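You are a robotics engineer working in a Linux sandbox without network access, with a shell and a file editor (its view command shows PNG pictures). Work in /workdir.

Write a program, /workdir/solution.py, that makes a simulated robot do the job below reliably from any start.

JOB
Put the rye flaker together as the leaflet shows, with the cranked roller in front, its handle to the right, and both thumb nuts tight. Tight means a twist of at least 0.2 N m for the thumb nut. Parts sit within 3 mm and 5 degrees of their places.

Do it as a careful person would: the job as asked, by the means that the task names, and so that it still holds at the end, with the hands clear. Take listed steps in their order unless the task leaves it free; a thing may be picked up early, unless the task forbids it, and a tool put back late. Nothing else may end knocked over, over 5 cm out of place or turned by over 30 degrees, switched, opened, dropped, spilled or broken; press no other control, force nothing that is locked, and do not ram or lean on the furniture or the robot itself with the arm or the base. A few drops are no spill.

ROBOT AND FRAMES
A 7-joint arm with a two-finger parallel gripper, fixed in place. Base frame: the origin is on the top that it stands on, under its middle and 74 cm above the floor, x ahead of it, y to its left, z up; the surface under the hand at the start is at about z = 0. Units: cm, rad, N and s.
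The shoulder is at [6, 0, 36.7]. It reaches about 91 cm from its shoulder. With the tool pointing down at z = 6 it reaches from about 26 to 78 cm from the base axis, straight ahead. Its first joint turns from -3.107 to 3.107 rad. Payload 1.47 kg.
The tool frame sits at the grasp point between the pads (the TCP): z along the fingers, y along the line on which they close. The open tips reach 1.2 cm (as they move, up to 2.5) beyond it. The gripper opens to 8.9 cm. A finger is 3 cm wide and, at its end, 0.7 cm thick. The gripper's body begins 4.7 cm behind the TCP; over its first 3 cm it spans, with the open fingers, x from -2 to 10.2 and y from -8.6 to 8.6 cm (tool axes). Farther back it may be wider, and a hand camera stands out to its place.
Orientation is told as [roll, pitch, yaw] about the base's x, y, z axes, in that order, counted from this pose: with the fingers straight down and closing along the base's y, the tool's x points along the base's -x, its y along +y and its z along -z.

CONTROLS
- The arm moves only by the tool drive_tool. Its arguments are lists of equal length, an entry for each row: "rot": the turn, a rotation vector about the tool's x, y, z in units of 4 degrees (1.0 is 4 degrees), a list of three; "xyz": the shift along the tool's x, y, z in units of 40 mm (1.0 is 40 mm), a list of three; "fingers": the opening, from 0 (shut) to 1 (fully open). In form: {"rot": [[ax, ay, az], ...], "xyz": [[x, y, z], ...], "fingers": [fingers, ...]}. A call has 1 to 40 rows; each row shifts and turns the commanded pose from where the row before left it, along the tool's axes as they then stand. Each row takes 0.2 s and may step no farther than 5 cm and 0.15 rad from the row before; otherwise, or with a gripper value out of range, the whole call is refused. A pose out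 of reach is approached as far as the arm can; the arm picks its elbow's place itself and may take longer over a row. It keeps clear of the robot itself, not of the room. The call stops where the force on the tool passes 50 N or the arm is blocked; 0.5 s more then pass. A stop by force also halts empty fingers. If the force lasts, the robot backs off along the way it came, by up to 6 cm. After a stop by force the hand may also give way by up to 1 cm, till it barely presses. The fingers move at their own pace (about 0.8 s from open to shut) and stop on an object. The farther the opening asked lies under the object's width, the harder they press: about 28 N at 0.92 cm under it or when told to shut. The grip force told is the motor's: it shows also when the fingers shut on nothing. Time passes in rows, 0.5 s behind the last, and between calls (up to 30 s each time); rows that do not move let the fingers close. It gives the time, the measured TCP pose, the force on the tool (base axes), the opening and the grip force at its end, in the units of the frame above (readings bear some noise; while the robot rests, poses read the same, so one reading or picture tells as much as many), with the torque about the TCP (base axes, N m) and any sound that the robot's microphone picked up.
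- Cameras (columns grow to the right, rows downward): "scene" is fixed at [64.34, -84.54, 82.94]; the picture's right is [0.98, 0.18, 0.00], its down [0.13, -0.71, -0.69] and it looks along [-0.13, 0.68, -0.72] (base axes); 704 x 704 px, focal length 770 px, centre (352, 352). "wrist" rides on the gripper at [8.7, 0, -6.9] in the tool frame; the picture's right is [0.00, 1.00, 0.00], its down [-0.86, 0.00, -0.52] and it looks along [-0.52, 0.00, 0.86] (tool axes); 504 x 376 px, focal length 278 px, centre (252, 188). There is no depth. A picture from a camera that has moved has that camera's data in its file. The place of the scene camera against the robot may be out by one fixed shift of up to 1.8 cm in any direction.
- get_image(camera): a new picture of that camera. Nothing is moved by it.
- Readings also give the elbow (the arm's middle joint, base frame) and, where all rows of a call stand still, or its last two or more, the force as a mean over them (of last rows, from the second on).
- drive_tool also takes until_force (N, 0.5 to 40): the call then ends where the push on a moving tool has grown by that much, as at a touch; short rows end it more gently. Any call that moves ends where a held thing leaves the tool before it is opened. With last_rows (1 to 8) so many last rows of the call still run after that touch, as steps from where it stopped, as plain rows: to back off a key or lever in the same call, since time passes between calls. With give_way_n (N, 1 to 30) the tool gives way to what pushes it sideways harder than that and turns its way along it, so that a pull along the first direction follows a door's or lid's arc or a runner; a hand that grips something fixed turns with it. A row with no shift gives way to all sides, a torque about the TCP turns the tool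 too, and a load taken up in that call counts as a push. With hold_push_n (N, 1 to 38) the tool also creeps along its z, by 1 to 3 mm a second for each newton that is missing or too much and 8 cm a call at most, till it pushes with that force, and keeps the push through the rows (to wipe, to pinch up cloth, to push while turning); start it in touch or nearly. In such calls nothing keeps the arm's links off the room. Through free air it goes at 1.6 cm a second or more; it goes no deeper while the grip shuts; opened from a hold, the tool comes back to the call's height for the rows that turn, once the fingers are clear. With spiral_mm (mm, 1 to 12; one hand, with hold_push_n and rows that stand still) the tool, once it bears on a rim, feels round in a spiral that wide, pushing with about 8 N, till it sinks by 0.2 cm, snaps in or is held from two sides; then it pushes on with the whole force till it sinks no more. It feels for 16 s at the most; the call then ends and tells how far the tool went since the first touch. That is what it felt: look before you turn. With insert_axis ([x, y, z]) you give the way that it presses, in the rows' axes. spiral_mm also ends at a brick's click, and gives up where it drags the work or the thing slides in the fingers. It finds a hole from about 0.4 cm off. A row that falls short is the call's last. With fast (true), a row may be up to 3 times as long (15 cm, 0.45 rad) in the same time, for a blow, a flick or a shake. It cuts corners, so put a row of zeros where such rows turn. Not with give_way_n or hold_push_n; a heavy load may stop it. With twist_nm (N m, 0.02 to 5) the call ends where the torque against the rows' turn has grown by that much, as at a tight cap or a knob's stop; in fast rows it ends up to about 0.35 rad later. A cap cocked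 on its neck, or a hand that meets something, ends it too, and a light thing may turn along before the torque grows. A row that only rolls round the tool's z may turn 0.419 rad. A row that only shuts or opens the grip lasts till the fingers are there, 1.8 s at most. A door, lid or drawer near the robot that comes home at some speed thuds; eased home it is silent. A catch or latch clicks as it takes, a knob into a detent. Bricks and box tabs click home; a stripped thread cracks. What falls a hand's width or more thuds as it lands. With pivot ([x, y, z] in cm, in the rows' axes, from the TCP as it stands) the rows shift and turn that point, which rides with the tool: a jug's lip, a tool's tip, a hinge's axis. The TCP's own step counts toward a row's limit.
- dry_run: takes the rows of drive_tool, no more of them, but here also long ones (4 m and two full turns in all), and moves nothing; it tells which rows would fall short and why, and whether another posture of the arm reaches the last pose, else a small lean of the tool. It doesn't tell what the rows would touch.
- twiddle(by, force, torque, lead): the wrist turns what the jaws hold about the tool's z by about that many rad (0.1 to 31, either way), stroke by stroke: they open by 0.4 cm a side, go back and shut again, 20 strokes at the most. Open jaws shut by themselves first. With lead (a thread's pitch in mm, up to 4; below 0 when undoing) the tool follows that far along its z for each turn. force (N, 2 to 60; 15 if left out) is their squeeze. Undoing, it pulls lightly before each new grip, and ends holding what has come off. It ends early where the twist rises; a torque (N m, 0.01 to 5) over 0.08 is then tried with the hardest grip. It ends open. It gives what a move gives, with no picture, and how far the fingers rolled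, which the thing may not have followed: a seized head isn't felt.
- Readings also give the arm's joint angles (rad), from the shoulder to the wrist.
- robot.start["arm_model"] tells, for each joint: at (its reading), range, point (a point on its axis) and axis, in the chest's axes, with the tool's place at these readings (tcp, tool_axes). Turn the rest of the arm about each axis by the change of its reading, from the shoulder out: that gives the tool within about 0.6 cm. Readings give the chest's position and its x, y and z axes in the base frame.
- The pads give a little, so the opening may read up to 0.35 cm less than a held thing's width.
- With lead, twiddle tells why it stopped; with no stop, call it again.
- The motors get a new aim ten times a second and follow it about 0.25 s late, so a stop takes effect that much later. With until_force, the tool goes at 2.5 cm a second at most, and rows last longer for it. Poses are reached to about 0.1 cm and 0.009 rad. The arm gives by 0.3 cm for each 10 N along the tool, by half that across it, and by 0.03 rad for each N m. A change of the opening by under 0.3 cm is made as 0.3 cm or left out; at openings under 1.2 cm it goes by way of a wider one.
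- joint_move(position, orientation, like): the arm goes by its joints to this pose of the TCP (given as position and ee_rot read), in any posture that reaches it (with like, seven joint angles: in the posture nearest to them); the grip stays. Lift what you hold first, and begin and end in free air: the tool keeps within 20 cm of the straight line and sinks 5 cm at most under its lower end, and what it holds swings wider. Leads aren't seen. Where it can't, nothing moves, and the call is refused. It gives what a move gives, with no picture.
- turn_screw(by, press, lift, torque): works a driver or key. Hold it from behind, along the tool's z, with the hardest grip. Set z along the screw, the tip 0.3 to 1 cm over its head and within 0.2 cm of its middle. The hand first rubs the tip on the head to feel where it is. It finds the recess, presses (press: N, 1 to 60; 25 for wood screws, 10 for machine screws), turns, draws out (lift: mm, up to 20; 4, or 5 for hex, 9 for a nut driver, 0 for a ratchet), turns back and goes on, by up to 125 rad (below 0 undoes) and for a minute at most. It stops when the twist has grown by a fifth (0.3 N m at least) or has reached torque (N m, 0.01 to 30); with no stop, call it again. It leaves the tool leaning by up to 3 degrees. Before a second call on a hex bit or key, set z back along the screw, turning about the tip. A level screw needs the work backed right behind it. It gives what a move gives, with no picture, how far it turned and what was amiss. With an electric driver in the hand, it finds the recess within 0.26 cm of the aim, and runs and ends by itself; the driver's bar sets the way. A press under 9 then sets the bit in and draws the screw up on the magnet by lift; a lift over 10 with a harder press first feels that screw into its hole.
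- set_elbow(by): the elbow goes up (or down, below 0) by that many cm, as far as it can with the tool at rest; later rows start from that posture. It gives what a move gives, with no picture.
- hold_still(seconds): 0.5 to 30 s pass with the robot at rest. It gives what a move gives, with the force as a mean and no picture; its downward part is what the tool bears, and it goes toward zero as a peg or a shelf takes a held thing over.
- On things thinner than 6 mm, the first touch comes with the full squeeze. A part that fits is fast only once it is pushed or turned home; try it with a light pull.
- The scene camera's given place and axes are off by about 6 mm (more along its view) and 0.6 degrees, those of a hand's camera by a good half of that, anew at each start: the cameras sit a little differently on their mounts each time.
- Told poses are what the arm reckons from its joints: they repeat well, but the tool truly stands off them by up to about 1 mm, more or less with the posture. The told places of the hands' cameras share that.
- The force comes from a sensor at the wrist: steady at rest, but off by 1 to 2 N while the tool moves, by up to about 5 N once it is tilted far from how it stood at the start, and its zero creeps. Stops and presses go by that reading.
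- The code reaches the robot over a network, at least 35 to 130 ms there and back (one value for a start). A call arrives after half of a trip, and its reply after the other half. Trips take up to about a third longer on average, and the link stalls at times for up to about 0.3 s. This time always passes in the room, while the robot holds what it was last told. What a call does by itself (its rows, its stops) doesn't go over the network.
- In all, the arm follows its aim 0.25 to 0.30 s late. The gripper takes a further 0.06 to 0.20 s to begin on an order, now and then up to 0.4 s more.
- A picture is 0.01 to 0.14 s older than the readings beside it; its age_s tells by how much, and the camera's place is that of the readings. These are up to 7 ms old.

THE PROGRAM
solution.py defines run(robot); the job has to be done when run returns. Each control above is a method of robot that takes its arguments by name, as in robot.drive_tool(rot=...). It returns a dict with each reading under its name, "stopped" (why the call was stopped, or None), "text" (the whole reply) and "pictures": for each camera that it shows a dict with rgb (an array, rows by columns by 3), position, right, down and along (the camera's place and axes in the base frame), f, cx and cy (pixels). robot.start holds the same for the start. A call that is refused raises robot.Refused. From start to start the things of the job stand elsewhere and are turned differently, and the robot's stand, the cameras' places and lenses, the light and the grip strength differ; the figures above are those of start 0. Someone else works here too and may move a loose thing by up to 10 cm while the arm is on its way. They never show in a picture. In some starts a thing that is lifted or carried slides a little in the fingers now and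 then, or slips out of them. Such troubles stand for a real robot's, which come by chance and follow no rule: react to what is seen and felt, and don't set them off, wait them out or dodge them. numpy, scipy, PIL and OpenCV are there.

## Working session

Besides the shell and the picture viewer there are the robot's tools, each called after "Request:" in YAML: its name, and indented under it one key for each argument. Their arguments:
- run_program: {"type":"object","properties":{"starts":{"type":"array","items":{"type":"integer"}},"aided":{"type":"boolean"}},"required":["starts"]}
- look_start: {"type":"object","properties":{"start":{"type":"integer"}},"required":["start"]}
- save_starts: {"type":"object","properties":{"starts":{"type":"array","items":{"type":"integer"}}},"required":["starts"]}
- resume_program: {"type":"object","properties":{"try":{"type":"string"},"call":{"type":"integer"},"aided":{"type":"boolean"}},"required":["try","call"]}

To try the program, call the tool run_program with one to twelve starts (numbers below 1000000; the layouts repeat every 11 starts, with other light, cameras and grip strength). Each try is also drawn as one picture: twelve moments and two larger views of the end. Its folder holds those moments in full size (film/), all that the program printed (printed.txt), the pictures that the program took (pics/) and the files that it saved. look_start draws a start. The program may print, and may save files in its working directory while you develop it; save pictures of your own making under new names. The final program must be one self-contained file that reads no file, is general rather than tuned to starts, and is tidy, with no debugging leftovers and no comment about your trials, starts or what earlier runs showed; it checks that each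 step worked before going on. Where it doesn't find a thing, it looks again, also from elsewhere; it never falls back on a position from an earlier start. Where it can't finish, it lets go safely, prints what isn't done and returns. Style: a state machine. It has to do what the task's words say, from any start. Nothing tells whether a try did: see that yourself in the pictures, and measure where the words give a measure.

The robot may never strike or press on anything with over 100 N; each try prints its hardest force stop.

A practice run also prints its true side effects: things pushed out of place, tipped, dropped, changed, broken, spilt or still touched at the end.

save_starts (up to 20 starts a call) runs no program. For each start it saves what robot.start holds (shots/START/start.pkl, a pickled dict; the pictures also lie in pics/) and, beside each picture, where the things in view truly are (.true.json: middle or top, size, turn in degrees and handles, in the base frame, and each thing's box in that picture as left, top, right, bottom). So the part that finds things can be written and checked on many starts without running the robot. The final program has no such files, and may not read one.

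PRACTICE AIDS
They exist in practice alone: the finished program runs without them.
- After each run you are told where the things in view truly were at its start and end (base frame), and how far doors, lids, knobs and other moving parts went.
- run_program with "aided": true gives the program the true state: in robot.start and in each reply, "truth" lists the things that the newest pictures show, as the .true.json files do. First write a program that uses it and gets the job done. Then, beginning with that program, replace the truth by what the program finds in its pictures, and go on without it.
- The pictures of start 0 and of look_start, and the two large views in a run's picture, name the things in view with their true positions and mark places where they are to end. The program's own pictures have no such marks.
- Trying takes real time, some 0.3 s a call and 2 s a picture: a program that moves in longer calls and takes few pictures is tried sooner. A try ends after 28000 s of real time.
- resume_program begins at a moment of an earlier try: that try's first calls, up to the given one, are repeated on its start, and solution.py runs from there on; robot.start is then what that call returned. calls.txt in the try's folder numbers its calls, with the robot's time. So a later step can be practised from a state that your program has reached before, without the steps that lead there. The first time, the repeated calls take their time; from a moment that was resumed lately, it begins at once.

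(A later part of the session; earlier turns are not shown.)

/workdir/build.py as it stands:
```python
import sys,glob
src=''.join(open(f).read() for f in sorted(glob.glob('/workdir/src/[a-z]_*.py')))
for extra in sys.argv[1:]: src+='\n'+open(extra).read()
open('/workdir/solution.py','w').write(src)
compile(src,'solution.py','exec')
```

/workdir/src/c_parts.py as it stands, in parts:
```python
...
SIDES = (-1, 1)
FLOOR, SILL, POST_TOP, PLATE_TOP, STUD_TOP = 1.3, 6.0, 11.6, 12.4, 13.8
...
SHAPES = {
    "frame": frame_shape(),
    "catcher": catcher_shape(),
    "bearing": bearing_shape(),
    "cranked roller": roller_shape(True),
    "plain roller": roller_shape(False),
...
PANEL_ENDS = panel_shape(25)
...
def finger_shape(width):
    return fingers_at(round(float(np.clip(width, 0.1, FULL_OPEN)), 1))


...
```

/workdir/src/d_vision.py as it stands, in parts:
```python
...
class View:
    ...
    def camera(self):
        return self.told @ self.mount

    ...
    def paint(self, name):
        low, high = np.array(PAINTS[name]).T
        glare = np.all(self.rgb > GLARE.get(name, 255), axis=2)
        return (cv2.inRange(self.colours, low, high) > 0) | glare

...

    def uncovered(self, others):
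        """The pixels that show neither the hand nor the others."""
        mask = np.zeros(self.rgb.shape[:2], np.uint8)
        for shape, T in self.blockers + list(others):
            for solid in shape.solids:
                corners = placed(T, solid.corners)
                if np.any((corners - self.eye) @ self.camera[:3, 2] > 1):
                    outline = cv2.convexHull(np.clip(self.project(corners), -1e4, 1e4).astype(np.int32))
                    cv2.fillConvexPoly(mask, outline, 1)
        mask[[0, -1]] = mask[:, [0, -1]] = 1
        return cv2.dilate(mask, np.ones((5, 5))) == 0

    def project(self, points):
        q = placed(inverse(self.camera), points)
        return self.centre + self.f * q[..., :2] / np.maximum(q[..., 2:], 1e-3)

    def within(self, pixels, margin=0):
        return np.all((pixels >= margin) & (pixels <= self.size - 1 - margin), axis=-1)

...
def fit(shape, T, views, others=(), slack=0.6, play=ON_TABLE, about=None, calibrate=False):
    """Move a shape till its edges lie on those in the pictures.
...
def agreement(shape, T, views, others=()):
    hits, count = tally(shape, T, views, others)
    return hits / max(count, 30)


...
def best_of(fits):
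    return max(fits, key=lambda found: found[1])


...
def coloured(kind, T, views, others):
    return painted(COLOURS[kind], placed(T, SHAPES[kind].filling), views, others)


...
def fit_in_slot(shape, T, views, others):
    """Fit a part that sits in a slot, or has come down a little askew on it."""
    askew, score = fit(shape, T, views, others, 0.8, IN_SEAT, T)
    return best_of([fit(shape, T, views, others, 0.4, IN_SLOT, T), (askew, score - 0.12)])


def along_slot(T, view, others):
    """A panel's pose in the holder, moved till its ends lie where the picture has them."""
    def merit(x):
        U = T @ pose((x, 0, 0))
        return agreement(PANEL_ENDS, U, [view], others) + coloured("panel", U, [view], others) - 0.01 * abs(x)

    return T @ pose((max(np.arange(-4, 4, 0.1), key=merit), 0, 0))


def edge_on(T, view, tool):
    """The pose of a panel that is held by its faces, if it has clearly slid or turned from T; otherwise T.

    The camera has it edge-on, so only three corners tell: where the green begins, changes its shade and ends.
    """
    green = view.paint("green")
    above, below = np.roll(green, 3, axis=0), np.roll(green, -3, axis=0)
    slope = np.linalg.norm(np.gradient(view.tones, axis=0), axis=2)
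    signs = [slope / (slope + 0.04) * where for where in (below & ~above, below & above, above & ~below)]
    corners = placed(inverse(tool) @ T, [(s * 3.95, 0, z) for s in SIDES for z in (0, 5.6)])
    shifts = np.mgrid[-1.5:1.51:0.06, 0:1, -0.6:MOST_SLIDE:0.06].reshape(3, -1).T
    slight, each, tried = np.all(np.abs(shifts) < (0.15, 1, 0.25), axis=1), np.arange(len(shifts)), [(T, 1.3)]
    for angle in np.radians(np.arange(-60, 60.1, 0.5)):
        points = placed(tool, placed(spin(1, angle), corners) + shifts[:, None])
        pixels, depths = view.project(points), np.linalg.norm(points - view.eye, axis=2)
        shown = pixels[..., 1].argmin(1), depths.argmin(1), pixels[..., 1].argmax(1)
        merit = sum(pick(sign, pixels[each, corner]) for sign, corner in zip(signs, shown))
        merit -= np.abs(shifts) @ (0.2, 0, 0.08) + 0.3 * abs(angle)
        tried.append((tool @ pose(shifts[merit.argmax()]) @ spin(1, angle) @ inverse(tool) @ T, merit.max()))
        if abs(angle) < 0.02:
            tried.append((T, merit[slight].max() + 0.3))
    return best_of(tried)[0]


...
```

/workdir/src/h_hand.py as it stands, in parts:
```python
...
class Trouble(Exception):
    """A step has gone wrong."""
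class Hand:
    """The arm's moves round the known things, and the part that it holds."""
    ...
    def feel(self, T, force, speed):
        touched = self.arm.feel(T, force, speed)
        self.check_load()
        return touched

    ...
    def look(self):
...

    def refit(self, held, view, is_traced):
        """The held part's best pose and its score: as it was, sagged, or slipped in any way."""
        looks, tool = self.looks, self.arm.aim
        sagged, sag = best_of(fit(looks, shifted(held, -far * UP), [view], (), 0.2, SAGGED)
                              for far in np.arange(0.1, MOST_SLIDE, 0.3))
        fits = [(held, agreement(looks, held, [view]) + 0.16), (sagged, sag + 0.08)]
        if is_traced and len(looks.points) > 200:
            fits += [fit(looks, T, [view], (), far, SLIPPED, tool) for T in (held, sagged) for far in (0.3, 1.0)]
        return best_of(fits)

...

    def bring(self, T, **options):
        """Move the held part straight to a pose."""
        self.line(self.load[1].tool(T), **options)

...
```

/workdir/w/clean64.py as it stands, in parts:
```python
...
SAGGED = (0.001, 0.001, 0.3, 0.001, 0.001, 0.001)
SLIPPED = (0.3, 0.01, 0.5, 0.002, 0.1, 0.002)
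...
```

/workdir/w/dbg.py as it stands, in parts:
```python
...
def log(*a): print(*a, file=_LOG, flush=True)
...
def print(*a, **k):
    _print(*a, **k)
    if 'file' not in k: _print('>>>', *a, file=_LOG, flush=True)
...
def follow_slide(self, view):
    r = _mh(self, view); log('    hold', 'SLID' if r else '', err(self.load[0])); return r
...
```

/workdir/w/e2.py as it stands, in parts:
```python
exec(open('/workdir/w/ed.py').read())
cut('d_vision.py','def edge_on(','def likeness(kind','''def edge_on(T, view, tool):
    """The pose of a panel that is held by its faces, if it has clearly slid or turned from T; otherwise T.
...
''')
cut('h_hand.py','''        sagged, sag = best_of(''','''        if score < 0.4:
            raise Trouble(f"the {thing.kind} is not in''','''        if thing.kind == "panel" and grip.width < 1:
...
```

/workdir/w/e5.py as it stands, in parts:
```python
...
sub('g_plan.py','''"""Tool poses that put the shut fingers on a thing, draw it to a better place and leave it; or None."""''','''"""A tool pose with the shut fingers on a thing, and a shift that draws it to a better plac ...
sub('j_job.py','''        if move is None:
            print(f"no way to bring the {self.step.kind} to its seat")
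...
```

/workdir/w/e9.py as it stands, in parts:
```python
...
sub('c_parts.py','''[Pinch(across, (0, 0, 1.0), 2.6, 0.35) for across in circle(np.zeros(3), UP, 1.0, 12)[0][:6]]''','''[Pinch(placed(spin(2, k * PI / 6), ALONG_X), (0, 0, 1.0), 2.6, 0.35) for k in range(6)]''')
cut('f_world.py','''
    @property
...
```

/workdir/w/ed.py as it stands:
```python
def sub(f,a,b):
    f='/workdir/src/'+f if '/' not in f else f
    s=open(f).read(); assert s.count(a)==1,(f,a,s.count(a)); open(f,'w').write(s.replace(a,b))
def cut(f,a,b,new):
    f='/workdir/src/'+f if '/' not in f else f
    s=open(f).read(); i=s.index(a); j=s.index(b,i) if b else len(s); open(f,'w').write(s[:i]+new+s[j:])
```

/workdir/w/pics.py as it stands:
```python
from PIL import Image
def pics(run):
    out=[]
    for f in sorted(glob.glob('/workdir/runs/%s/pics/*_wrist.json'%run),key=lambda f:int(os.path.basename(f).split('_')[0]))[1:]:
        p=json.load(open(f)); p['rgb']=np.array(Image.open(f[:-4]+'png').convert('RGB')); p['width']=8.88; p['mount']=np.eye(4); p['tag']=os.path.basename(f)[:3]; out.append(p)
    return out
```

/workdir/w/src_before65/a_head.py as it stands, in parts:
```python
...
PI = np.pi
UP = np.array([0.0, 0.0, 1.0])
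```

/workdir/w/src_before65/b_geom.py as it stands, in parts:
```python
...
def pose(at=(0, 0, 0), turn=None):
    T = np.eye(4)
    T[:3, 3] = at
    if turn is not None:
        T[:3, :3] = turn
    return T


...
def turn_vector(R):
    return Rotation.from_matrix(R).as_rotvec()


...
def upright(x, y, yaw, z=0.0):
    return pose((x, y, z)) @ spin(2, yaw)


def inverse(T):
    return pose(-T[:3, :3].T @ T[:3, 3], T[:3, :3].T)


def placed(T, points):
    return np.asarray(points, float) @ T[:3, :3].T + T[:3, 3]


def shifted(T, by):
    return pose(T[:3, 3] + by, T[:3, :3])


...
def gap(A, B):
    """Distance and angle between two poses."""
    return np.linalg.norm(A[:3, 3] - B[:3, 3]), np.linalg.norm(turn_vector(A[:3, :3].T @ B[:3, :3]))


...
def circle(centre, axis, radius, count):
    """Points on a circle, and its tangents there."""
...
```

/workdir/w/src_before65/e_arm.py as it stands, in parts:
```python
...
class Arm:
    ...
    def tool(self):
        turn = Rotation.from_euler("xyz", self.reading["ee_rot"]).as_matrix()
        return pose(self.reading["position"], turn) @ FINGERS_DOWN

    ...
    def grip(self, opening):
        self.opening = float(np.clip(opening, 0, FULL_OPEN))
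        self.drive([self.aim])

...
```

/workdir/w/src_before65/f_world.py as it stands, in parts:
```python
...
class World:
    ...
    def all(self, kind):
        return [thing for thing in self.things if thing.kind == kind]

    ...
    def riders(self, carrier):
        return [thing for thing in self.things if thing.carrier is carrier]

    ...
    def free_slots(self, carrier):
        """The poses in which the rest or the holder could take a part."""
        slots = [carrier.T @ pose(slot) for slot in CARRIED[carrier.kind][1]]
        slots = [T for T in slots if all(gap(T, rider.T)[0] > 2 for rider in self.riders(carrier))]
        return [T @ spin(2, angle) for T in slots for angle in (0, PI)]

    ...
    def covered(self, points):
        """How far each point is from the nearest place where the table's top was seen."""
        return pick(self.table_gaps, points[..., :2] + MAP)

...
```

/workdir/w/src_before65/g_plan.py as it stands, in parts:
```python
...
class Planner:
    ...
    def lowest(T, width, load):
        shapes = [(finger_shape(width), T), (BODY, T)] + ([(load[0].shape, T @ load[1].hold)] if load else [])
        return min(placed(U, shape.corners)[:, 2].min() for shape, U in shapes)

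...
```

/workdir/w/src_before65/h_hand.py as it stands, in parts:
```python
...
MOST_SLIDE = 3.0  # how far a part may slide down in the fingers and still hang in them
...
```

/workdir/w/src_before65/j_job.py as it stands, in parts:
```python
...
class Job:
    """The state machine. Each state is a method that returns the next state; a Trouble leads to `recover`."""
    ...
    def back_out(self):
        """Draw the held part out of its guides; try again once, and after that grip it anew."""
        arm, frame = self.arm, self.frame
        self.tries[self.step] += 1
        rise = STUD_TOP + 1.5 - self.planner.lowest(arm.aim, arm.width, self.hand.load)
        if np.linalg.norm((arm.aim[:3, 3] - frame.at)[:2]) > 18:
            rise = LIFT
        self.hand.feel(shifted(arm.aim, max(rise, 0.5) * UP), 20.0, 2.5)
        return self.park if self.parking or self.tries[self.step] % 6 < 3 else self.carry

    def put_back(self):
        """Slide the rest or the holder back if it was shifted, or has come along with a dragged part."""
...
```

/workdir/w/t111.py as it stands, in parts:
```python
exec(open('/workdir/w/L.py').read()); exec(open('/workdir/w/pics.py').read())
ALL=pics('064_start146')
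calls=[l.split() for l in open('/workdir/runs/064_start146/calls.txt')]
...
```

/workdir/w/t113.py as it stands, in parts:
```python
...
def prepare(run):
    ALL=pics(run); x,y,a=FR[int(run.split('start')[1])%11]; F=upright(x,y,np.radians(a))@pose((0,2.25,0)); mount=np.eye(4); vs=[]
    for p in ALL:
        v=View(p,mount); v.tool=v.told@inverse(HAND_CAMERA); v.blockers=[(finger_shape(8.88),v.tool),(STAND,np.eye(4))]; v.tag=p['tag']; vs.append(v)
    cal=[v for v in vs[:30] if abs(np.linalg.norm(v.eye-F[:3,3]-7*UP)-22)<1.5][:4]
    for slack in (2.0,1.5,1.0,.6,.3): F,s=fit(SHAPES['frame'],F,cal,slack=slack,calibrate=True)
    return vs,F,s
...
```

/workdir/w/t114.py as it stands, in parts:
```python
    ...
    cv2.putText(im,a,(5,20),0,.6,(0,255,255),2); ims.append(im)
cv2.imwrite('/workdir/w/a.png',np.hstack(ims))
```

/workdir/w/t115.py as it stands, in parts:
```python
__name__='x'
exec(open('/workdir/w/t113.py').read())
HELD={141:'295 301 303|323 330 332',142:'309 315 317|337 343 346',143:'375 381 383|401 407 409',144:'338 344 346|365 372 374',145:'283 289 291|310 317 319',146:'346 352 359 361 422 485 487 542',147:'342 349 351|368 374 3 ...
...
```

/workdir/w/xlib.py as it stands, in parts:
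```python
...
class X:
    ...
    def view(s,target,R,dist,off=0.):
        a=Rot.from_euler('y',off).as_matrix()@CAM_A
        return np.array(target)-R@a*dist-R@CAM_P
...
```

```bash
cd /workdir && cat > w/t116.py <<'E'
__name__='x'
exec(open('/workdir/w/t113.py').read())
vs,F,sc=prepare('064_start145'); tags=[v.tag for v in vs]; ims=[]
for tag in ('283','310'):
    i=tags.index(tag); v=vs[i]; y=v.tool[:3,1]; T=upright(*v.tool[:2,3],np.arctan2(y[1],y[0])-PI/2,0.5)
    r=vs[i-2]; r.blockers[0]=(finger_shape(2.4),r.tool)
    H,hs=best_of(fit(SHAPES['holder'],T@pose((0,k*2.75,-.5)),[r],[(SHAPES['panel'],T)],0.6) for k in SIDES); oth=[(SHAPES['holder'],H)]
    xs=np.arange(-1.4,.5,.1)
    print(xs); print(np.array([agreement(PANEL_ENDS,T@pose((x,0,0)),[r],oth) for x in xs])); print(np.array([coloured('panel',T@pose((x,0,0)),[r],oth) for x in xs]))
    for im in (r.rgb[:,:,::-1],np.uint8(r.paint('green'))[...,None].repeat(3,2)*255): ims.append(cv2.resize(np.ascontiguousarray(im[40:260,210:290]),None,fx=4,fy=4,interpolation=cv2.INTER_CUBIC))
    for x,c in ((0,(255,0,255)),(-1.08,(0,255,255))):
        for a in r.project(placed(T@pose((x,0,0)),[(3.95,0,5.6),(-3.95,0,5.6),(-3.95,0,0),(3.95,0,0)])): cv2.circle(ims[-2],tuple(np.int32((a+.5-(210,40))*4)),2,c,-1)
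cv2.imwrite('/workdir/w/a.png',np.hstack(ims))
E
python3 w/t116.py
```

```text
[-1.4 -1.3 -1.2 -1.1 -1.  -0.9 -0.8 -0.7 -0.6 -0.5 -0.4 -0.3 -0.2 -0.1  0.   0.1  0.2  0.3  0.4]
[0.56 0.51 0.53 0.62 0.58 0.54 0.54 0.55 0.54 0.54 0.54 0.53 0.53 0.78 0.78 0.67 0.48 0.52 0.52]
[0.88 0.9  0.9  0.91 0.91 0.92 0.92 0.94 0.94 0.94 0.94 0.94 0.94 0.94 0.94 0.94 0.95 0.95 0.94]
[-1.4 -1.3 -1.2 -1.1 -1.  -0.9 -0.8 -0.7 -0.6 -0.5 -0.4 -0.3 -0.2 -0.1  0.   0.1  0.2  0.3  0.4]
[0.58 0.65 0.65 0.77 0.67 0.64 0.64 0.6  0.59 0.58 0.58 0.57 0.56 0.68 0.72 0.57 0.52 0.51 0.51]
[0.85 0.87 0.88 0.89 0.89 0.9  0.91 0.92 0.93 0.93 0.93 0.93 0.92 0.93 0.93 0.94 0.93 0.93 0.94]
```

View /workdir/w/a.png

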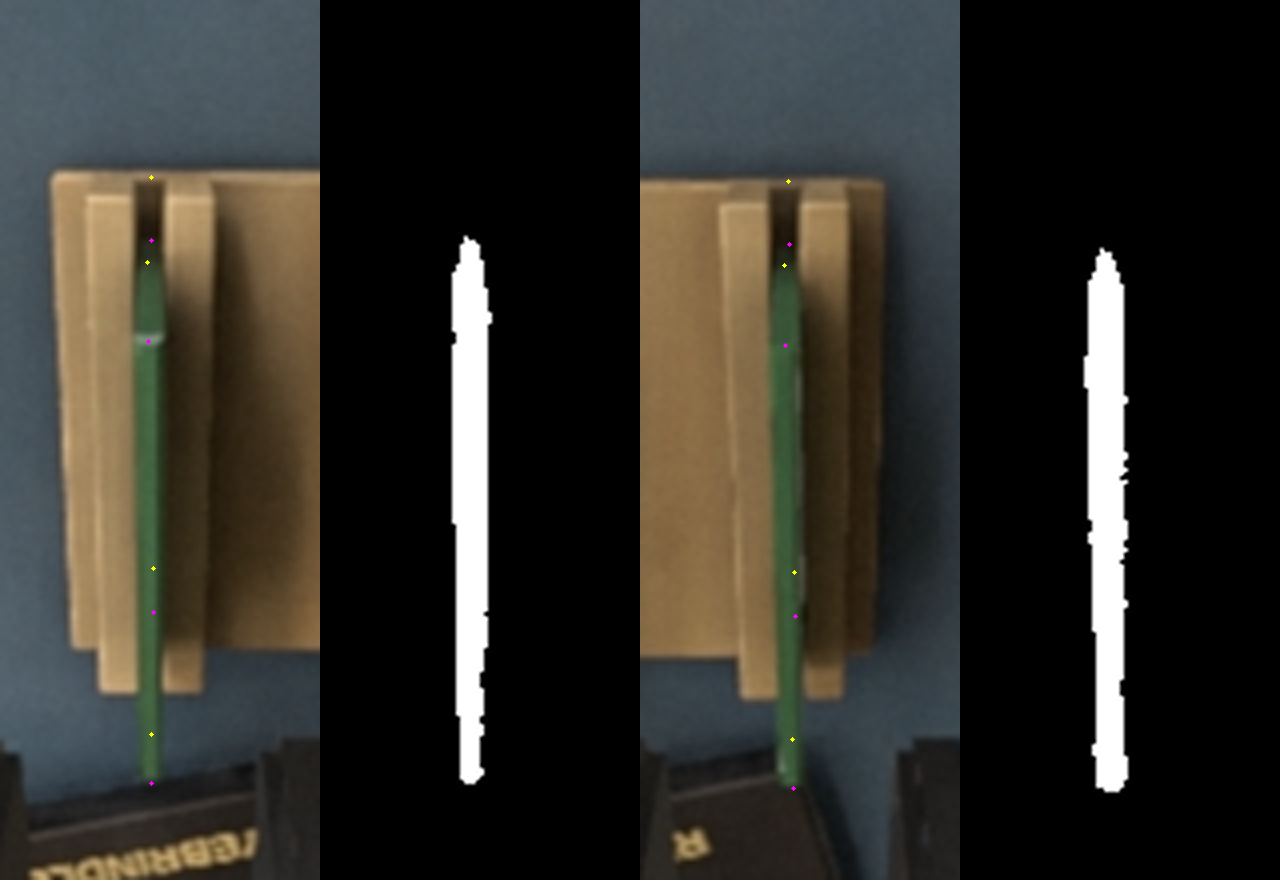

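```bash
cd /workdir && cat > w/e3.py <<'E'
exec(open('/workdir/w/ed.py').read())
cut('d_vision.py','def along_slot(','def edge_on(','''def along_slot(T, view, others):
    """A panel's pose in the holder, moved till it covers the green and its ends lie where the picture has them."""
    green = 2.0 * view.paint("green") - 1
    size = view.covered([(PANEL_ENDS, T)]).sum() + 1

    def merit(x):
        U = T @ pose((x, 0, 0))
        overlap = green[view.covered([(PANEL_ENDS, U)])].sum() / size
        return agreement(PANEL_ENDS, U, [view], others) + 2 * overlap - 0.01 * abs(x)

    return T @ pose((max(np.arange(-4, 4, 0.1), key=merit), 0, 0))


''')
cut('d_vision.py','    def uncovered(','    def project(','''    def covered(self, shapes):
        """The pixels in which these placed shapes lie."""
        mask = np.zeros(self.rgb.shape[:2], np.uint8)
        for shape, T in shapes:
            for solid in shape.solids:
                corners = placed(T, solid.corners)
                if np.any((corners - self.eye) @ self.camera[:3, 2] > 1):
                    outline = cv2.convexHull(np.clip(self.project(corners), -1e4, 1e4).astype(np.int32))
                    cv2.fillConvexPoly(mask, outline, 1)
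        return mask > 0

    def uncovered(self, others):
        """The pixels that show neither the hand nor the others."""
        mask = np.uint8(self.covered(self.blockers + list(others)))
        mask[[0, -1]] = mask[:, [0, -1]] = 1
        return cv2.dilate(mask, np.ones((5, 5))) == 0

''')
E
python3 w/e3.py; python3 w/t115.py 141 142 143 144 145 > w/o1.txt & python3 w/t115.py 146 147 148 149 151 > w/o2.txt; wait; cat w/o1.txt w/o2.txt | cut -c1-62
cat > w/t117.py <<'E'
__name__='x'
exec(open('/workdir/w/t113.py').read())
# both panels, in any picture that shows the holder from near, from wrong starts
vs,F,sc=prepare('064_start146'); H0=upright(27.1,47.5,np.radians(-95)); ims=[]
for v in vs:
    if v.tag in ('338','568','717','797','938') or np.linalg.norm(v.eye-H0[:3,3])<36 and int(v.tag)<335 and len(v.tag)==3 and vs.index(v)<90:
        if not v.within(v.project(H0[:3,3]),30): continue
        v.blockers[0]=(finger_shape(2.4 if int(v.tag)>335 else 8.88),v.tool)
        H,hs=best_of(fit(SHAPES['holder'],H0@pose((x,y,0)),[v],[(SHAPES['panel'],H0@pose((0,k*2.75,.5))) for k in SIDES],0.8) for x in (0,-.8) for y in (0,-.6)); out=[]
        if hs<.6: continue
        for k in SIDES:
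            T=H@pose((0,k*2.75,.5)); oth=[(SHAPES['holder'],H),(SHAPES['panel'],H@pose((0,-k*2.75,.5)))]
            out.append(np.array([placed(inverse(T),fit_in_slot(SHAPES['panel'],along_slot(T@pose((x,0,0)),v,oth),[v],oth)[0][:3,3])[0] for x in (0,.43,-1.26,-2.5)]))
        print(v.tag,'%.2f'%hs,placed(inverse(H),v.eye),*out)
E
python3 w/t117.py
```

```text
141 287 slot [0.01 0.01 0.01 0.01 0.01 0.01] 0.1s | 301 same 0
141 316 slot [-0.1  -0.1  -0.09 -0.09 -0.1  -0.1 ] 0.1s | 330 
142 302 slot [-0.04 -0.04 -0.04 -0.04 -0.04 -0.04] 0.1s | 315 
142 330 slot [-0.1  -0.1  -0.11 -0.11 -0.1  -0.1 ] 0.1s | 343 
143 367 slot [-0.   -0.   -0.01 -0.01 -0.   -0.  ] 0.1s | 381 
143 394 slot [-0.15 -0.16 -0.15 -0.15 -0.15 -0.15] 0.1s | 407 
144 331 slot [-0.01 -0.    0.   -0.01 -0.01 -0.01] 0.1s | 344 
144 358 slot [-0.08 -0.07 -0.07 -0.07 -0.08 -0.08] 0.1s | 372 
145 275 slot [0.03 0.03 0.03 0.03 0.03 0.03] 0.1s | 289 same 0
145 303 slot [-0.04 -0.03 -0.04 -0.04 -0.04 -0.04] 0.1s | 317 
146 338 slot [-0.47 -0.47 -0.46 -0.46 -0.47 -0.47] 0.1s | 352 
147 335 slot [0.01 0.02 0.02 0.02 0.01 0.01] 0.1s | 349 same 0
147 360 slot [-0.04 -0.06 -0.05 -0.05 -0.04 -0.04] 0.1s | 374 
148 350 slot [-0.05 -0.05 -0.04 -0.04 -0.05 -0.05] 0.1s | 364 
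148 375 slot [-0.04 -0.05 -0.05 -0.05 -0.04 -0.04] 0.1s | 389 
149 339 slot [-0.08 -0.07 -0.07 -0.07 -0.08 -0.08] 0.1s | 353 
149 365 slot [-0.03 -0.01 -0.06 -0.06 -0.03 -0.03] 0.1s | 378 
151 329 slot [-0.02 -0.03 -0.03 -0.03 -0.02 -0.02] 0.1s | 342 
151 357 slot [-0.06 -0.05 -0.05 -0.05 -0.06 -0.06] 0.1s | 371 
062 0.90 [-3.15  9.86 29.92] [0.02 0.02 0.02 0.02] [0.01 0.01 0.01 0.01]
066 0.91 [-8.56 -5.27 29.93] [-0.04 -0.01 -0.01 -0.02] [-0.05 -0.05 -0.05 -0.05]
108 0.90 [-3.26  9.72 29.97] [0.02 0.02 0.02 0.02] [0.01 0.01 0.01 0.01]
111 0.90 [-8.59 -5.36 29.95] [-0.06 -0.01 -0.   -0.06] [-0.05 -0.05 -0.05 -0.05]
134 0.82 [13.51  5.23 15.53] [-0.3  -0.27 -0.16 -0.3 ] [0.05 0.05 0.03 0.05]
146 0.85 [13.35  5.14 21.26] [-0.08 -0.07 -0.07 -0.08] [-0.03 -0.02 -0.02 -0.03]
151 0.77 [13.63  6.69 24.04] [0.02 0.03 0.03 0.02] [0.08 0.1  0.1  0.08]
279 0.84 [-21.96  -4.87  17.66] [-0.27 -0.26 -0.27 -0.27] [-0.04  4.13 -1.45 -1.47]
282 0.79 [-22.11  -4.9   14.52] [-0.17 -0.14 -0.14 -0.17] [ 0.    0.43 -0.86 -0.8 ]
338 0.89 [-8.43 -2.68 21.44] [-0.05 -0.06 -0.06 -0.06] [-0.05 -0.05 -0.05 -0.05]
568 0.85 [ 8.91 -2.85 21.43] [-2.41 -2.41 -2.42 -2.41] [-0.17 -0.16 -0.16 -0.17]
717 0.81 [ 8.74 -2.93 21.5 ] [-2.62 -2.64 -2.63 -2.62] [0.07 0.09 0.09 0.07]
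797 0.80 [ 8.74 -2.98 21.41] [-2.69 -2.69 -2.69 -2.69] [0.04 0.06 0.07 0.04]
938 0.70 [ 8.67 -2.94 21.42] [-2.88 -2.87 -2.89 -2.88] [0.21 0.19 0.19 0.21]
```

```bash
cd /workdir && cat > w/e4.py <<'E'
exec(open('/workdir/w/ed.py').read())
sub('f_world.py','''        slots = [T for T in slots if all(gap(T, rider.T)[0] > 2 for rider in self.riders(carrier))]''',
'''        slots = [T for T in slots if all(abs(placed(inverse(T), rider.at)[1]) > 2 for rider in self.riders(carrier))]''')
sub('j_job.py','''        self.hand.feel(shifted(arm.aim, max(rise, 0.5) * UP), 20.0, 2.5)
''','''        hand.feel(shifted(arm.aim, max(rise, 0.5) * UP), 20.0, 2.5)
        with contextlib.suppress(Trouble):  # where it caught, it may have turned in the fingers
            hand.follow_slide(hand.look())
''')
sub('j_job.py','''        arm, frame = self.arm, self.frame
        self.tries[self.step] += 1
        rise = STUD_TOP + 1.5 - self.planner.lowest(arm.aim, arm.width, self.hand.load)''','''        arm, hand, frame = self.arm, self.hand, self.frame
        self.tries[self.step] += 1
        rise = STUD_TOP + 1.5 - self.planner.lowest(arm.aim, arm.width, hand.load)''')
E
python3 w/e4.py; cat > w/shim3.py <<'E'
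_st = {'blind': True}
_eo = edge_on
def edge_on(T, view, tool):
    U = _eo(T, view, tool); D = inverse(T) @ U
    log('    EDGE_ON', 'same' if U is T else (D[:3, 3], round(np.degrees(turn_vector(D[:3, :3])[1]), 1)), 'blind' if _st['blind'] else '')
    return T if _st['blind'] else U
_co = Hand.close_on
def close_on(self, thing, grip):
    _co(self, thing, grip)
    if thing.kind == 'panel' and _st['blind']:
        grip.hold = pose((-0.5, 0, 0)) @ grip.hold; log('    SHIM offset')
Hand.close_on = close_on
_rec = Job.recover
def recover(self):
    if self.step and self.step.kind == 'panel':
        _st['n'] = _st.get('n', 0) + 1
        if _st['n'] >= 2 or 'stops' in _st.get('why', ''): _st['blind'] = False
    return _rec(self)
Job.recover = recover
_lead = Hand.lead
def lead(self, *a, **k):
    try: _lead(self, *a, **k)
    except Trouble as t:
        _st['why'] = str(t); raise
Hand.lead = lead
E
awk 'length>120' src/*.py; python3 build.py w/dbg.py w/shim3.py
```

```text
(no output)
```

Request:
run_program:
  starts: [146,141,145]
  aided: true

```text
start 146: the program ran to its end; ended at 1099 s after 603 calls; force stops 0; side effects: none; picture: runs/066_start146/film.png
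truly, at the start (base frame, cm): flaker frame middle [37.1, 32.2, 6.9], turned -106.0 degrees; enamel catcher middle [47.4, 64.5, 1.7], turned -14.0 degrees; bronze bearing middle [43.2, 17.4, 1.5], turned 72.0 degrees; black keeper middle [37.5, 71.9, 1.3], turned -21.0 degrees; green panel middle [24.4, 47.8, 3.3], turned -95.0 degrees; bronze bearing middle [18.6, 34.4, 1.5], turned 12.0 degrees; black keeper middle [18.8, 63.3, 1.3], turned 142.0 degrees; green panel middle [29.9, 47.2, 3.3], turned -95.0 degrees; cranked roller middle [37.9, 1.9, 5.4], turned -96.0 degrees; plain roller middle [45.8, 4.0, 7.8], turned -96.0 degrees; top plate middle [23.5, 4.8, 1.1], turned -16.0 degrees; copper hopper middle [25.0, -10.9, 3.6], turned -97.0 degrees; thumb nut middle [9.3, 31.0, 0.8], turned 142.0 degrees; thumb nut middle [28.2, 19.5, 0.8], turned 123.0 degrees; leaflet middle [60.9, 30.0, 13.3], turned -90.0 degrees; roller rest middle [42.0, 4.4, 4.0], turned -96.0 degrees
truly, at the end (base frame, cm): flaker frame middle [37.1, 32.2, 6.9], turned -106.0 degrees; enamel catcher middle [38.3, 31.9, 3.1], turned -106.0 degrees; bronze bearing middle [38.1, 27.3, 7.5], turned -106.0 degrees; black keeper middle [38.1, 27.3, 10.3], turned 74.0 degrees; green panel middle [34.5, 32.9, 8.8], turned -106.0 degrees; bronze bearing middle [40.5, 35.8, 7.5], turned -106.0 degrees; black keeper middle [40.5, 35.8, 10.3], turned -106.0 degrees; cranked roller middle [36.5, 29.1, 6.1], turned -106.0 degrees; plain roller middle [41.3, 30.9, 8.5], turned 74.0 degrees; top plate middle [39.4, 31.5, 12.7], turned 74.0 degrees; copper hopper middle [39.4, 31.5, 16.0], turned 74.0 degrees; thumb nut middle [35.7, 37.3, 13.2], turned 36.0 degrees; thumb nut middle [42.9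, 25.8, 13.2], turned 0.0 degrees; panel holder middle [27.1, 47.5, 1.1], turned -95.0 degrees; leaflet middle [60.9, 30.0, 13.3], turned -90.0 degrees; roller rest middle [41.9, 4.4, 4.0], turned -96.0 degrees
trouble: the bearing is no longer before the fingers
trouble: the panel stops 4.5 cm short of its place
the flaker is together

start 141: the program ran to its end; ended at 1244 s after 694 calls; force stops 0; side effects: none; picture: runs/066_start141/film.png
truly, at the start (base frame, cm): flaker frame middle [37.6, -21.7, 6.9], turned -51.0 degrees; enamel catcher middle [38.2, 18.5, 1.7], turned -133.0 degrees; bronze bearing middle [29.1, -7.9, 1.5], turned 27.0 degrees; black keeper middle [22.3, 10.6, 1.3], turned 50.0 degrees; green panel middle [48.0, 4.9, 3.3], turned -22.0 degrees; bronze bearing middle [51.6, 22.8, 1.5], turned 13.0 degrees; black keeper middle [41.9, -4.5, 1.3], turned -155.0 degrees; green panel middle [50.1, 10.0, 3.3], turned -22.0 degrees; cranked roller middle [73.1, -21.3, 5.4], turned -57.0 degrees; plain roller middle [77.9, -14.6, 7.8], turned -57.0 degrees; top plate middle [56.5, -43.1, 1.1], turned 132.0 degrees; copper hopper middle [73.1, -47.3, 3.6], turned -15.0 degrees; thumb nut middle [61.7, -33.6, 0.8], turned 161.0 degrees; thumb nut middle [50.0, -26.7, 0.8], turned -28.0 degrees; panel holder middle [49.0, 7.5, 1.1], turned -22.0 degrees; roller rest middle [74.6, -16.7, 4.0], turned -57.0 degrees
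truly, at the end (base frame, cm): flaker frame middle [37.5, -21.7, 6.9], turned -51.0 degrees; enamel catcher middle [38.5, -20.9, 3.1], turned -51.0 degrees; bronze bearing middle [42.1, -23.7, 7.5], turned -51.0 degrees; black keeper middle [42.1, -23.7, 10.3], turned -51.0 degrees; green panel middle [35.4, -23.5, 8.8], turned -51.0 degrees; cranked roller middle [39.6, -23.9, 6.1], turned -51.0 degrees; plain roller middle [40.9, -19.0, 8.5], turned 129.0 degrees; top plate middle [39.3, -20.3, 12.7], turned -51.0 degrees; copper hopper middle [39.3, -20.3, 16.0], turned 129.0 degrees; thumb nut middle [32.5, -20.0, 13.2], turned 111.0 degrees; thumb nut middle [46.1, -20.5, 13.2], turned -91.0 degrees
trouble: the catcher has left the fingers
trouble: the panel has left the fingers
trouble: a straight move fell short
trouble: the hopper has left the fingers
trouble: the hopper has left the fingers
the flaker is together

start 145: the program ran to its end; ended at 1114 s after 630 calls; force stops 0; side effects: none; picture: runs/066_start145/film.png
truly, at the start (base frame, cm): flaker frame middle [57.7, -0.8, 6.9], turned 152.0 degrees; enamel catcher middle [45.9, 11.7, 1.7], turned 145.0 degrees; bronze bearing middle [34.3, 25.3, 1.5], turned 140.0 degrees; black keeper middle [57.1, 34.6, 1.3], turned -134.0 degrees; green panel middle [68.4, 13.8, 3.3], turned -133.0 degrees; bronze bearing middle [48.2, 26.9, 1.5], turned -97.0 degrees; black keeper middle [56.7, 47.6, 1.3], turned 97.0 degrees; green panel middle [72.4, 10.1, 3.3], turned -133.0 degrees; cranked roller middle [37.9, -17.0, 5.4], turned -116.0 degrees; plain roller middle [46.1, -17.7, 7.8], turned -116.0 degrees; top plate middle [23.5, -1.3, 1.1], turned -20.0 degrees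; copper hopper middle [24.2, -29.2, 3.6], turned -66.0 degrees; thumb nut middle [31.8, 7.7, 0.8], turned -101.0 degrees; thumb nut middle [38.2, -3.6, 0.8], turned -164.0 degrees; panel holder middle [70.4, 11.9, 1.1], turned -133.0 degrees
truly, at the end (base frame, cm): flaker frame middle [57.7, -0.8, 6.9], turned 152.0 degrees; enamel catcher middle [57.1, -1.8, 3.1], turned 152.0 degrees; bronze bearing middle [52.8, -0.7, 7.5], turned 152.0 degrees; green panel middle [59.1, 1.6, 8.8], turned 152.0 degrees; black keeper middle [52.8, -0.7, 10.3], turned 152.0 degrees; cranked roller middle [54.9, 0.5, 6.1], turned 152.0 degrees; plain roller middle [55.7, -4.5, 8.5], turned 152.0 degrees; top plate middle [56.6, -2.8, 12.7], turned -28.0 degrees; copper hopper middle [56.6, -2.8, 16.0], turned -27.0 degrees; thumb nut middle [50.3, -5.1, 13.2], turned 27.0 degrees; thumb nut middle [63.0, -0.4, 13.2], turned -81.0 degrees; panel holder middle [70.5, 11.9, 1.1], turned -131.0 degrees; leaflet middle [68.8, -17.9, 13.3], turned -135.0 degrees; roller rest middle [42.6, -15.9, 4.0], turned -116.0 degrees
trouble: the bearing is no longer before the fingers
trouble: the panel has left the fingers
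trouble: the panel stops 5.3 cm short of its place
the flaker is together
```

```bash
cd /workdir && for s in 146 141 145; do echo "#### $s"; awk '/^== plan panel/{p=1} /^== plan plate/{p=0} p' runs/066_start$s/log.txt | grep -E "^==|EDGE_ON|SHIM|>>>|measure panel|hold|grip tilt|in_seat" | cut -c1-150 | tr '\n' ';' | sed 's/    */ /g; s/;== /\n== /g; s/ panel panel//g'; echo; done
```

```text
#### 146
== plan panel keeper; grip tilt 0 w 0.4 cost 0.00 park False at [24.42 47.58  0.46]
== reach; measure holder True [ 0.01  0. -0.  ] 0.1 ERR [ 0.04  0.07 -0.08] 0.2 tilt 0.0/0; measure panel True [-0.01  0.25 -0.  ] 0.3 ERR [ 0.03  0. -0.05] 0.2 tilt 0.0/0
== take; SHIM offset
== carry
== align; EDGE_ON (array([ 0.36, -0.  , -0.17]), np.float64(0.5)) blind; hold  ERR [-0.48  0.08 -0.  ] 0.5 tilt 0.0/0; EDGE_ON (array([ 0.75,  0.  , -0.02]), np.float64(-4.5)) blind; hold  ERR [-0.59  0.03 -0.12] 0.5 tilt 0.7/6
== insert;>>> trouble: the panel stops 4.5 cm short of its place
== recover
== back_out; EDGE_ON (array([ 1.74, -0.  ,  0.61]), np.float64(-16.5)) ; hold SLID ERR [0.27 0.03 0.06] 0.2 tilt 15.6/14
== carry
== park; EDGE_ON same ; hold  ERR [0.25 0.06 0.01] 0.1 tilt 0.0/1; measure holder True [-0.08  0. -0.01] 0.2 ERR [ 0.04  0.14 -0.09] 0.4 tilt 0.0/0
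== plan; grip tilt 0 w 0.4 cost 0.00 park False at [24.32 47.77  0.46]
== reach; measure holder True [-0.03  0.01 -0.  ] 0.4 ERR [ 0.05  0.07 -0.1 ] 0.8 tilt 0.0/0; measure panel True [-0.02 -0.21 -0.  ] 0.6 ERR [ 0.16  0.01 -0.05] -0.1 tilt 0.0/0
== take
== carry
== align; EDGE_ON same ; hold  ERR [ 0.06  0.09 -0.  ] 0.3 tilt 0.0/0; EDGE_ON same ; hold  ERR [ 0.12  0.03 -0.02] 0.3 tilt 0.0/0
== insert
== check; in_seat panel True ERR [ 0.03  0.06 -0.06] 0.5 tilt 0.1/0
== plan; grip tilt 0 w 0.4 cost 0.00 park False at [29.67 47.17  0.45]
== reach; measure holder True [ 0.01 -0.03 -0.  ] 0.2 ERR [ 0.02  0.06 -0.1 ] 1.0 tilt 0.0/0; measure panel True [ 0.1 0.19 -0.  ] 0.3 ERR [ 0.05  0.13 -0.05] 0.8 tilt 0.0/0
== take
== carry
== align; EDGE_ON same ; hold  ERR [ 0.05 -0.08 -0.04] -0.2 tilt 0.0/0; EDGE_ON same ; hold  ERR [-0.02 -0.06  0.02] 0.2 tilt 0.0/0
== insert
== check; in_seat panel True ERR [ 0.04 -0.03 -0.05] 0.1 tilt 0.1/0;
#### 141
== plan panel keeper; grip tilt 0 w 0.4 cost 0.00 park False at [50.05 10.1 0.48]
== reach; measure holder True [-0.03  0.02 -0.01] 0.1 ERR [ 0.07 -0.07 -0.05] -0.3 tilt 0.0/0; measure panel True [-0. 0.03 -0.01] 0.0 ERR [ 0.1  -0.1  -0.02] -0.3 tilt 0.0/0
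== take; SHIM offset
== carry
== align; EDGE_ON (array([-0.42,  0.  ,  0.01]), np.float64(-0.5)) blind; hold  ERR [ 0.58 -0.07 -0.06] -0.3 tilt 0.0/0; EDGE_ON (array([-0.42,  0.  ,  0.01]), np.float64(-0.5)) blind; hold  ERR [ 0.54 -0.01  0.02] 0.1 tilt 0.0/0
== insert
== check; in_seat panel True ERR [ 0.1  -0.11  0.06] 0.4 tilt 0.1/0
== plan; grip tilt 0 w 0.4 cost 0.00 park False at [47.93  5.03  0.49]
== reach; measure holder True [ 0.02  0.03 -0.01] 0.0 ERR [ 0.06 -0.11 -0.05] -0.3 tilt 0.0/0; measure panel True [ 0.05  0.02 -0.01] 0.1 ERR [-0.04  0.04 -0.02] -0.5 tilt 0.0/0
== take; SHIM offset
== carry;>>> trouble: the panel has left the fingers
== recover
== plan; grip tilt 0 w 0.4 cost 0.00 park False at [47.98  5.05  0.48]
== find; leaflet [75.39 -4.55] -46 | frame [ 39.28 -20.17] -50 | rest [ 74.5  -16.55] 122 | cranked roller [ 37.7  -21.48] -50 | plain roller [ 40.87 -18.8
== plan; grip tilt 0 w 0.4 cost 0.00 park False at [48.37  5.15  0.51]
== reach; measure holder True [ 0. -0.01 -0.01] 0.1 ERR [ 0.11 -0.09 -0.05] 0.0 tilt 0.0/0; measure panel True [ 0.05 -0.05 -0.01] 0.2 ERR [-0.05  0.19 -0.  ] -0.0 tilt 0.0/3
== take; SHIM offset
== carry
== align; EDGE_ON (array([ 0.42, -0.  ,  0.  ]), np.float64(0.5)) blind; hold  ERR [-0.51  0.09  0.02] 0.5 tilt 0.0/0;>>> trouble: a straight move fell short
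== recover
== back_out; EDGE_ON (array([ 0.59, -0.  ,  0.05]), np.float64(-1.5)) ; hold SLID ERR [-0.06  0.06 -0.02] 0.0 tilt 1.5/2
== park; EDGE_ON (array([-0.01,  0.  , -0.54]), np.float64(-0.0)) ; hold SLID ERR [ 0.08 -0.15 -0.02] 0.1 tilt 0.0/0; measure holder True [0.13 0.19 0.  ] 0.1 ERR [ 0.08 -0.1  -0.05] -0.1 tilt 0.0/0
== plan; grip tilt 0 w 0.4 cost 0.00 park False at [50.19 10.37  0.5 ]
== reach; measure holder True [-0.04 -0.02  0.  ] 0.1 ERR [ 0.11 -0.06 -0.05] 0.0 tilt 0.0/0; measure panel True [ 0.31 -0.17  0.  ] 0.2 ERR [-0.27  0.11  0.  ] 0.1 tilt 0.0/4
== take
== carry
== align; EDGE_ON (array([ 0.42,  0.  , -0.06]), np.float64(-0.5)) ; hold SLID ERR [ 0.09 -0.09 -0.07] 0.2 tilt 0.4/0; EDGE_ON same ; hold  ERR [ 0.1  -0.12 -0.03] 0.2 tilt 0.0/0
== insert
== check; in_seat panel True ERR [ 0.1  -0.03  0.08] 0.2 tilt 0.1/0;
#### 145
== plan panel keeper; grip tilt 0 w 0.4 cost 0.00 park False at [68.36 13.74  0.49]
== reach; measure holder True [0. 0.04 0.  ] 0.0 ERR [ 0.02  0.01 -0.05] 0.6 tilt 0.0/0; measure panel True [-0.06  0.01  0.  ] 0.1 ERR [ 0.11 -0.03 -0.  ] 0.3 tilt 0.0/0
== take; SHIM offset;>>> trouble: the panel has left the fingers
== recover
== plan; grip tilt 0 w 0.4 cost 0.00 park False at [68.3  13.74  0.5 ]
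== find; among holder 0.70 [70.35 11.98 -0.  ] up 1.00; among holder 0.69 [70.35 11.98 -0.  ] up 1.00; leaflet [ 62.19 -10.79] -134 | frame [56.66 -2.82] 152 | rest [ 42.61 -16.02] 64 | cranked roller [57.63 -1.01] 152 | plain roller [55.71 -4.63] 1
== plan; grip tilt 1 w 0.4 cost 0.00 park False at [68.69 14.04  0.41]
== reach; measure panel True [ 0.03 -0.02  0.01] 0.3 ERR [-0.01 -0.11 -0.08] 0.5 tilt 1.2/3
== take; SHIM offset
== carry
== align; EDGE_ON (array([ 0.64, -0.  , -0.62]), np.float64(-2.0)) blind; hold  ERR [-0.46 -0.1 0.56] 0.2 tilt 0.0/1; EDGE_ON (array([ 0.12,  0.  , -1.38]), np.float64(0.5)) blind; hold  ERR [-0.8  -0.11  0.34] 0.2 tilt 0.0/11
== insert;>>> trouble: the panel stops 5.3 cm short of its place
== recover
== back_out; EDGE_ON (array([ 1.35, -0.  , -0.33]), np.float64(-12.0)) ; hold SLID ERR [ 0.04 -0.06 -0.07] 0.2 tilt 12.2/12
== park; EDGE_ON same ; hold  ERR [-0.1  -0.04 -0.04] -0.0 tilt 0.0/0; measure holder True [ 0.08 -0.13 -0.01] 1.3 ERR [-0.02 -0.05 -0.06] 0.4 tilt 0.0/0
== plan; grip tilt 0 w 0.4 cost 0.00 park False at [68.37 13.67  0.49]
== reach; measure holder True [0.1  0.08 0.  ] 0.4 ERR [ 0.03 -0. -0.06] -0.1 tilt 0.0/0; measure panel True [0.1  0.05 0.  ] 0.3 ERR [-0.01  0.04 -0.01] -0.2 tilt 0.0/3
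== take
== carry
== align; EDGE_ON same ; hold  ERR [ 0.03 -0.02 -0.02] 0.1 tilt 0.0/0; EDGE_ON same ; hold  ERR [ 0.05 -0.02  0.03] 0.1 tilt 0.0/0
== insert
== check; in_seat panel True ERR [-0.03 -0.05  0.02] -0.0 tilt 0.1/0
== plan; grip tilt 0 w 0.4 cost 0.00 park False at [72.62 10.18  0.48]
== reach; measure holder True [-0.02 -0.04  0.01] 0.1 ERR [-0.01 -0.01 -0.05] -0.0 tilt 0.0/0; measure panel True [ 0.01 -0.09  0.01] 0.1 ERR [ 0.08 -0.1  -0.01] -0.3 tilt 0.0/0
== take
== carry
== align; EDGE_ON same ; hold  ERR [ 0.18 -0.03  0.01] -0.1 tilt 0.1/0; EDGE_ON same ; hold  ERR [ 0.15 -0.02  0.01] -0.1 tilt 0.0/0
== insert
== check; in_seat panel True ERR [ 0.03 -0. 0.03] 0.0 tilt 0.1/0;
```

```bash
cd /workdir && cat > w/e5.py <<'E'
exec(open('/workdir/w/ed.py').read())
cut('h_hand.py','    def refit(','    def bring(','''    def refit(self, held, view):
        """The held part's best pose and its score: as it was, sagged, or slipped in any way."""
        (thing, grip), looks, tool = self.load, self.looks, self.arm.aim
        if thing.kind == "panel" and grip.width < 1:
            T = edge_on(held, view, tool)
            return T, agreement(thing.shape, T, [view]) + 0.16
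        sagged, sag = best_of(fit(looks, shifted(held, -far * UP), [view], (), 0.2, SAGGED)
                              for far in np.arange(0.1, MOST_SLIDE, 0.3))
        fits = [(held, agreement(looks, held, [view]) + 0.16), (sagged, sag + 0.08)]
        if looks is not thing.shape and len(looks.points) > 200:
            fits += [fit(looks, T, [view], (), far, SLIPPED, tool) for T in (held, sagged) for far in (0.3, 1.0)]
        return best_of(fits)

    def follow_slide(self, view):
        """Correct the grip if the part has slid between the fingers. True if it has."""
        (thing, grip), tool = self.load, self.arm.aim
        held = tool @ grip.hold
        thing.T, score = self.refit(held, view)
        if score < 0.4:
            raise Trouble(f"the {thing.kind} is not in the fingers as it should be")
        grip.hold = inverse(tool) @ thing.T
        return thing.T is not held

''')
E
python3 w/e5.py; awk 'length>120' src/*.py; python3 build.py && python3 w/unused.py; diff w/clean64.py solution.py; cp solution.py w/clean67.py; wc -l solution.py
```

```text
[]
273a274,282
> def panel_shape(ends=0):
>     """With so many more points on each short edge: seen edge-on, only these tell where it stands along its length."""
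>     shape = Shape([box(3.95, 0.2, (0, 5.6))], step=0.15)
>     more = [(s * 3.95, y, z) for s in SIDES for z in (0, 5.6) for y in np.linspace(-0.08, 0.08, ends)]
>     shape.points = np.vstack([shape.points, *more])
>     shape.tangents = np.vstack([shape.tangents, *[(0, 1, 0)] * len(more)])
>     return shape
> 
> 
314c323
<     "panel": Shape([box(3.95, 0.2, (0, 5.6))], step=0.15),
---
>     "panel": panel_shape(),
322a332
> PANEL_ENDS = panel_shape(25)
572,573c582,583
<     def uncovered(self, others):
<         """The pixels that show neither the hand nor the others."""
---
>     def covered(self, shapes):
>         """The pixels in which these placed shapes lie."""
575c585
<         for shape, T in self.blockers + list(others):
---
>         for shape, T in shapes:
580a591,595
>         return mask > 0
> 
>     def uncovered(self, others):
>         """The pixels that show neither the hand nor the others."""
>         mask = np.uint8(self.covered(self.blockers + list(others)))
665a681
> MOST_SLIDE = 3.0  # how far a part may slide down in the fingers and still hang in them
823a840,876
> def along_slot(T, view, others):
>     """A panel's pose in the holder, moved till it covers the green and its ends lie where the picture has them."""
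>     green = 2.0 * view.paint("green") - 1
>     size = view.covered([(PANEL_ENDS, T)]).sum() + 1
> 
>     def merit(x):
>         U = T @ pose((x, 0, 0))
>         overlap = green[view.covered([(PANEL_ENDS, U)])].sum() / size
>         return agreement(PANEL_ENDS, U, [view], others) + 2 * overlap - 0.01 * abs(x)
> 
>     return T @ pose((max(np.arange(-4, 4, 0.1), key=merit), 0, 0))
> 
> 
> def edge_on(T, view, tool):
>     """The pose of a panel that is held by its faces, if it has clearly slid or turned from T; otherwise T.
> 
>     The camera has it edge-on, so only three corners tell: where the green begins, changes its shade and ends.
>     """
>     green = view.paint("green")
>     above, below = np.roll(green, 3, axis=0), np.roll(green, -3, axis=0)
>     slope = np.linalg.norm(np.gradient(view.tones, axis=0), axis=2)
>     signs = [slope / (slope + 0.04) * where for where in (below & ~above, below & above, above & ~below)]
>     corners = placed(inverse(tool) @ T, [(s * 3.95, 0, z) for s in SIDES for z in (0, 5.6)])
>     shifts = np.mgrid[-1.5:1.51:0.06, 0:1, -0.6:MOST_SLIDE:0.06].reshape(3, -1).T
>     slight, each, tried = np.all(np.abs(shifts) < (0.15, 1, 0.25), axis=1), np.arange(len(shifts)), [(T, 1.3)]
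>     for angle in np.radians(np.arange(-60, 60.1, 0.5)):
>         points = placed(tool, placed(spin(1, angle), corners) + shifts[:, None])
>         pixels, depths = view.project(points), np.linalg.norm(points - view.eye, axis=2)
>         shown = pixels[..., 1].argmin(1), depths.argmin(1), pixels[..., 1].argmax(1)
>         merit = sum(pick(sign, pixels[each, corner]) for sign, corner in zip(signs, shown))
>         merit -= np.abs(shifts) @ (0.2, 0, 0.08) + 0.3 * abs(angle)
>         tried.append((tool @ pose(shifts[merit.argmax()]) @ spin(1, angle) @ inverse(tool) @ T, merit.max()))
>         if abs(angle) < 0.02:
>             tried.append((T, merit[slight].max() + 0.3))
>     return best_of(tried)[0]
> 
> 
1277c1330
<         slots = [T for T in slots if all(gap(T, rider.T)[0] > 2 for rider in self.riders(carrier))]
---
>         slots = [T for T in slots if all(abs(placed(inverse(T), rider.at)[1]) > 2 for rider in self.riders(carrier))]
1841,1842d1893
< MOST_SLIDE = 3.0  # how far a part may slide down in the fingers and still hang in them
< 
1984a2036,2048
>     def refit(self, held, view):
>         """The held part's best pose and its score: as it was, sagged, or slipped in any way."""
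>         (thing, grip), looks, tool = self.load, self.looks, self.arm.aim
>         if thing.kind == "panel" and grip.width < 1:
>             T = edge_on(held, view, tool)
>             return T, agreement(thing.shape, T, [view]) + 0.16
>         sagged, sag = best_of(fit(looks, shifted(held, -far * UP), [view], (), 0.2, SAGGED)
>                               for far in np.arange(0.1, MOST_SLIDE, 0.3))
>         fits = [(held, agreement(looks, held, [view]) + 0.16), (sagged, sag + 0.08)]
>         if looks is not thing.shape and len(looks.points) > 200:
>             fits += [fit(looks, T, [view], (), far, SLIPPED, tool) for T in (held, sagged) for far in (0.3, 1.0)]
>         return best_of(fits)
> 
1989,1994c2053
<         sagged, sag = best_of(fit(self.looks, shifted(held, -far * UP), [view], (), 0.2, SAGGED)
<                               for far in np.arange(0.1, MOST_SLIDE, 0.3))
<         fits = [(held, agreement(self.looks, held, [view]) + 0.16), (sagged, sag + 0.08)]
<         if self.looks is not thing.shape and len(self.looks.points) > 200:
<             fits += [fit(self.looks, T, [view], (), far, SLIPPED, tool) for T in (held, sagged) for far in (0.3, 1.0)]
<         thing.T, score = best_of(fits)
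---
>         thing.T, score = self.refit(held, view)
2223,2224c2282,2285
<             thing.T, score = fit_in_slot(thing.shape, thing.T, [view], world.shapes([thing]))
<             return score > 0.4 and coloured(thing.kind, thing.T, [view], world.shapes([thing])) > 0.3
---
>             others = world.shapes([thing])
>             start = along_slot(thing.T, view, others) if thing.carrier.kind == "holder" else thing.T
>             thing.T, score = fit_in_slot(thing.shape, start, [view], others)
>             return score > 0.4 and coloured(thing.kind, thing.T, [view], others) > 0.3
2633c2694
<         arm, frame = self.arm, self.frame
---
>         arm, hand, frame = self.arm, self.hand, self.frame
2635c2696
<         rise = STUD_TOP + 1.5 - self.planner.lowest(arm.aim, arm.width, self.hand.load)
---
>         rise = STUD_TOP + 1.5 - self.planner.lowest(arm.aim, arm.width, hand.load)
2638c2699,2701
<         self.hand.feel(shifted(arm.aim, max(rise, 0.5) * UP), 20.0, 2.5)
---
>         hand.feel(shifted(arm.aim, max(rise, 0.5) * UP), 20.0, 2.5)
>         with contextlib.suppress(Trouble):  # where it caught, it may have turned in the fingers
>             hand.follow_slide(hand.look())
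2755 solution.py
```

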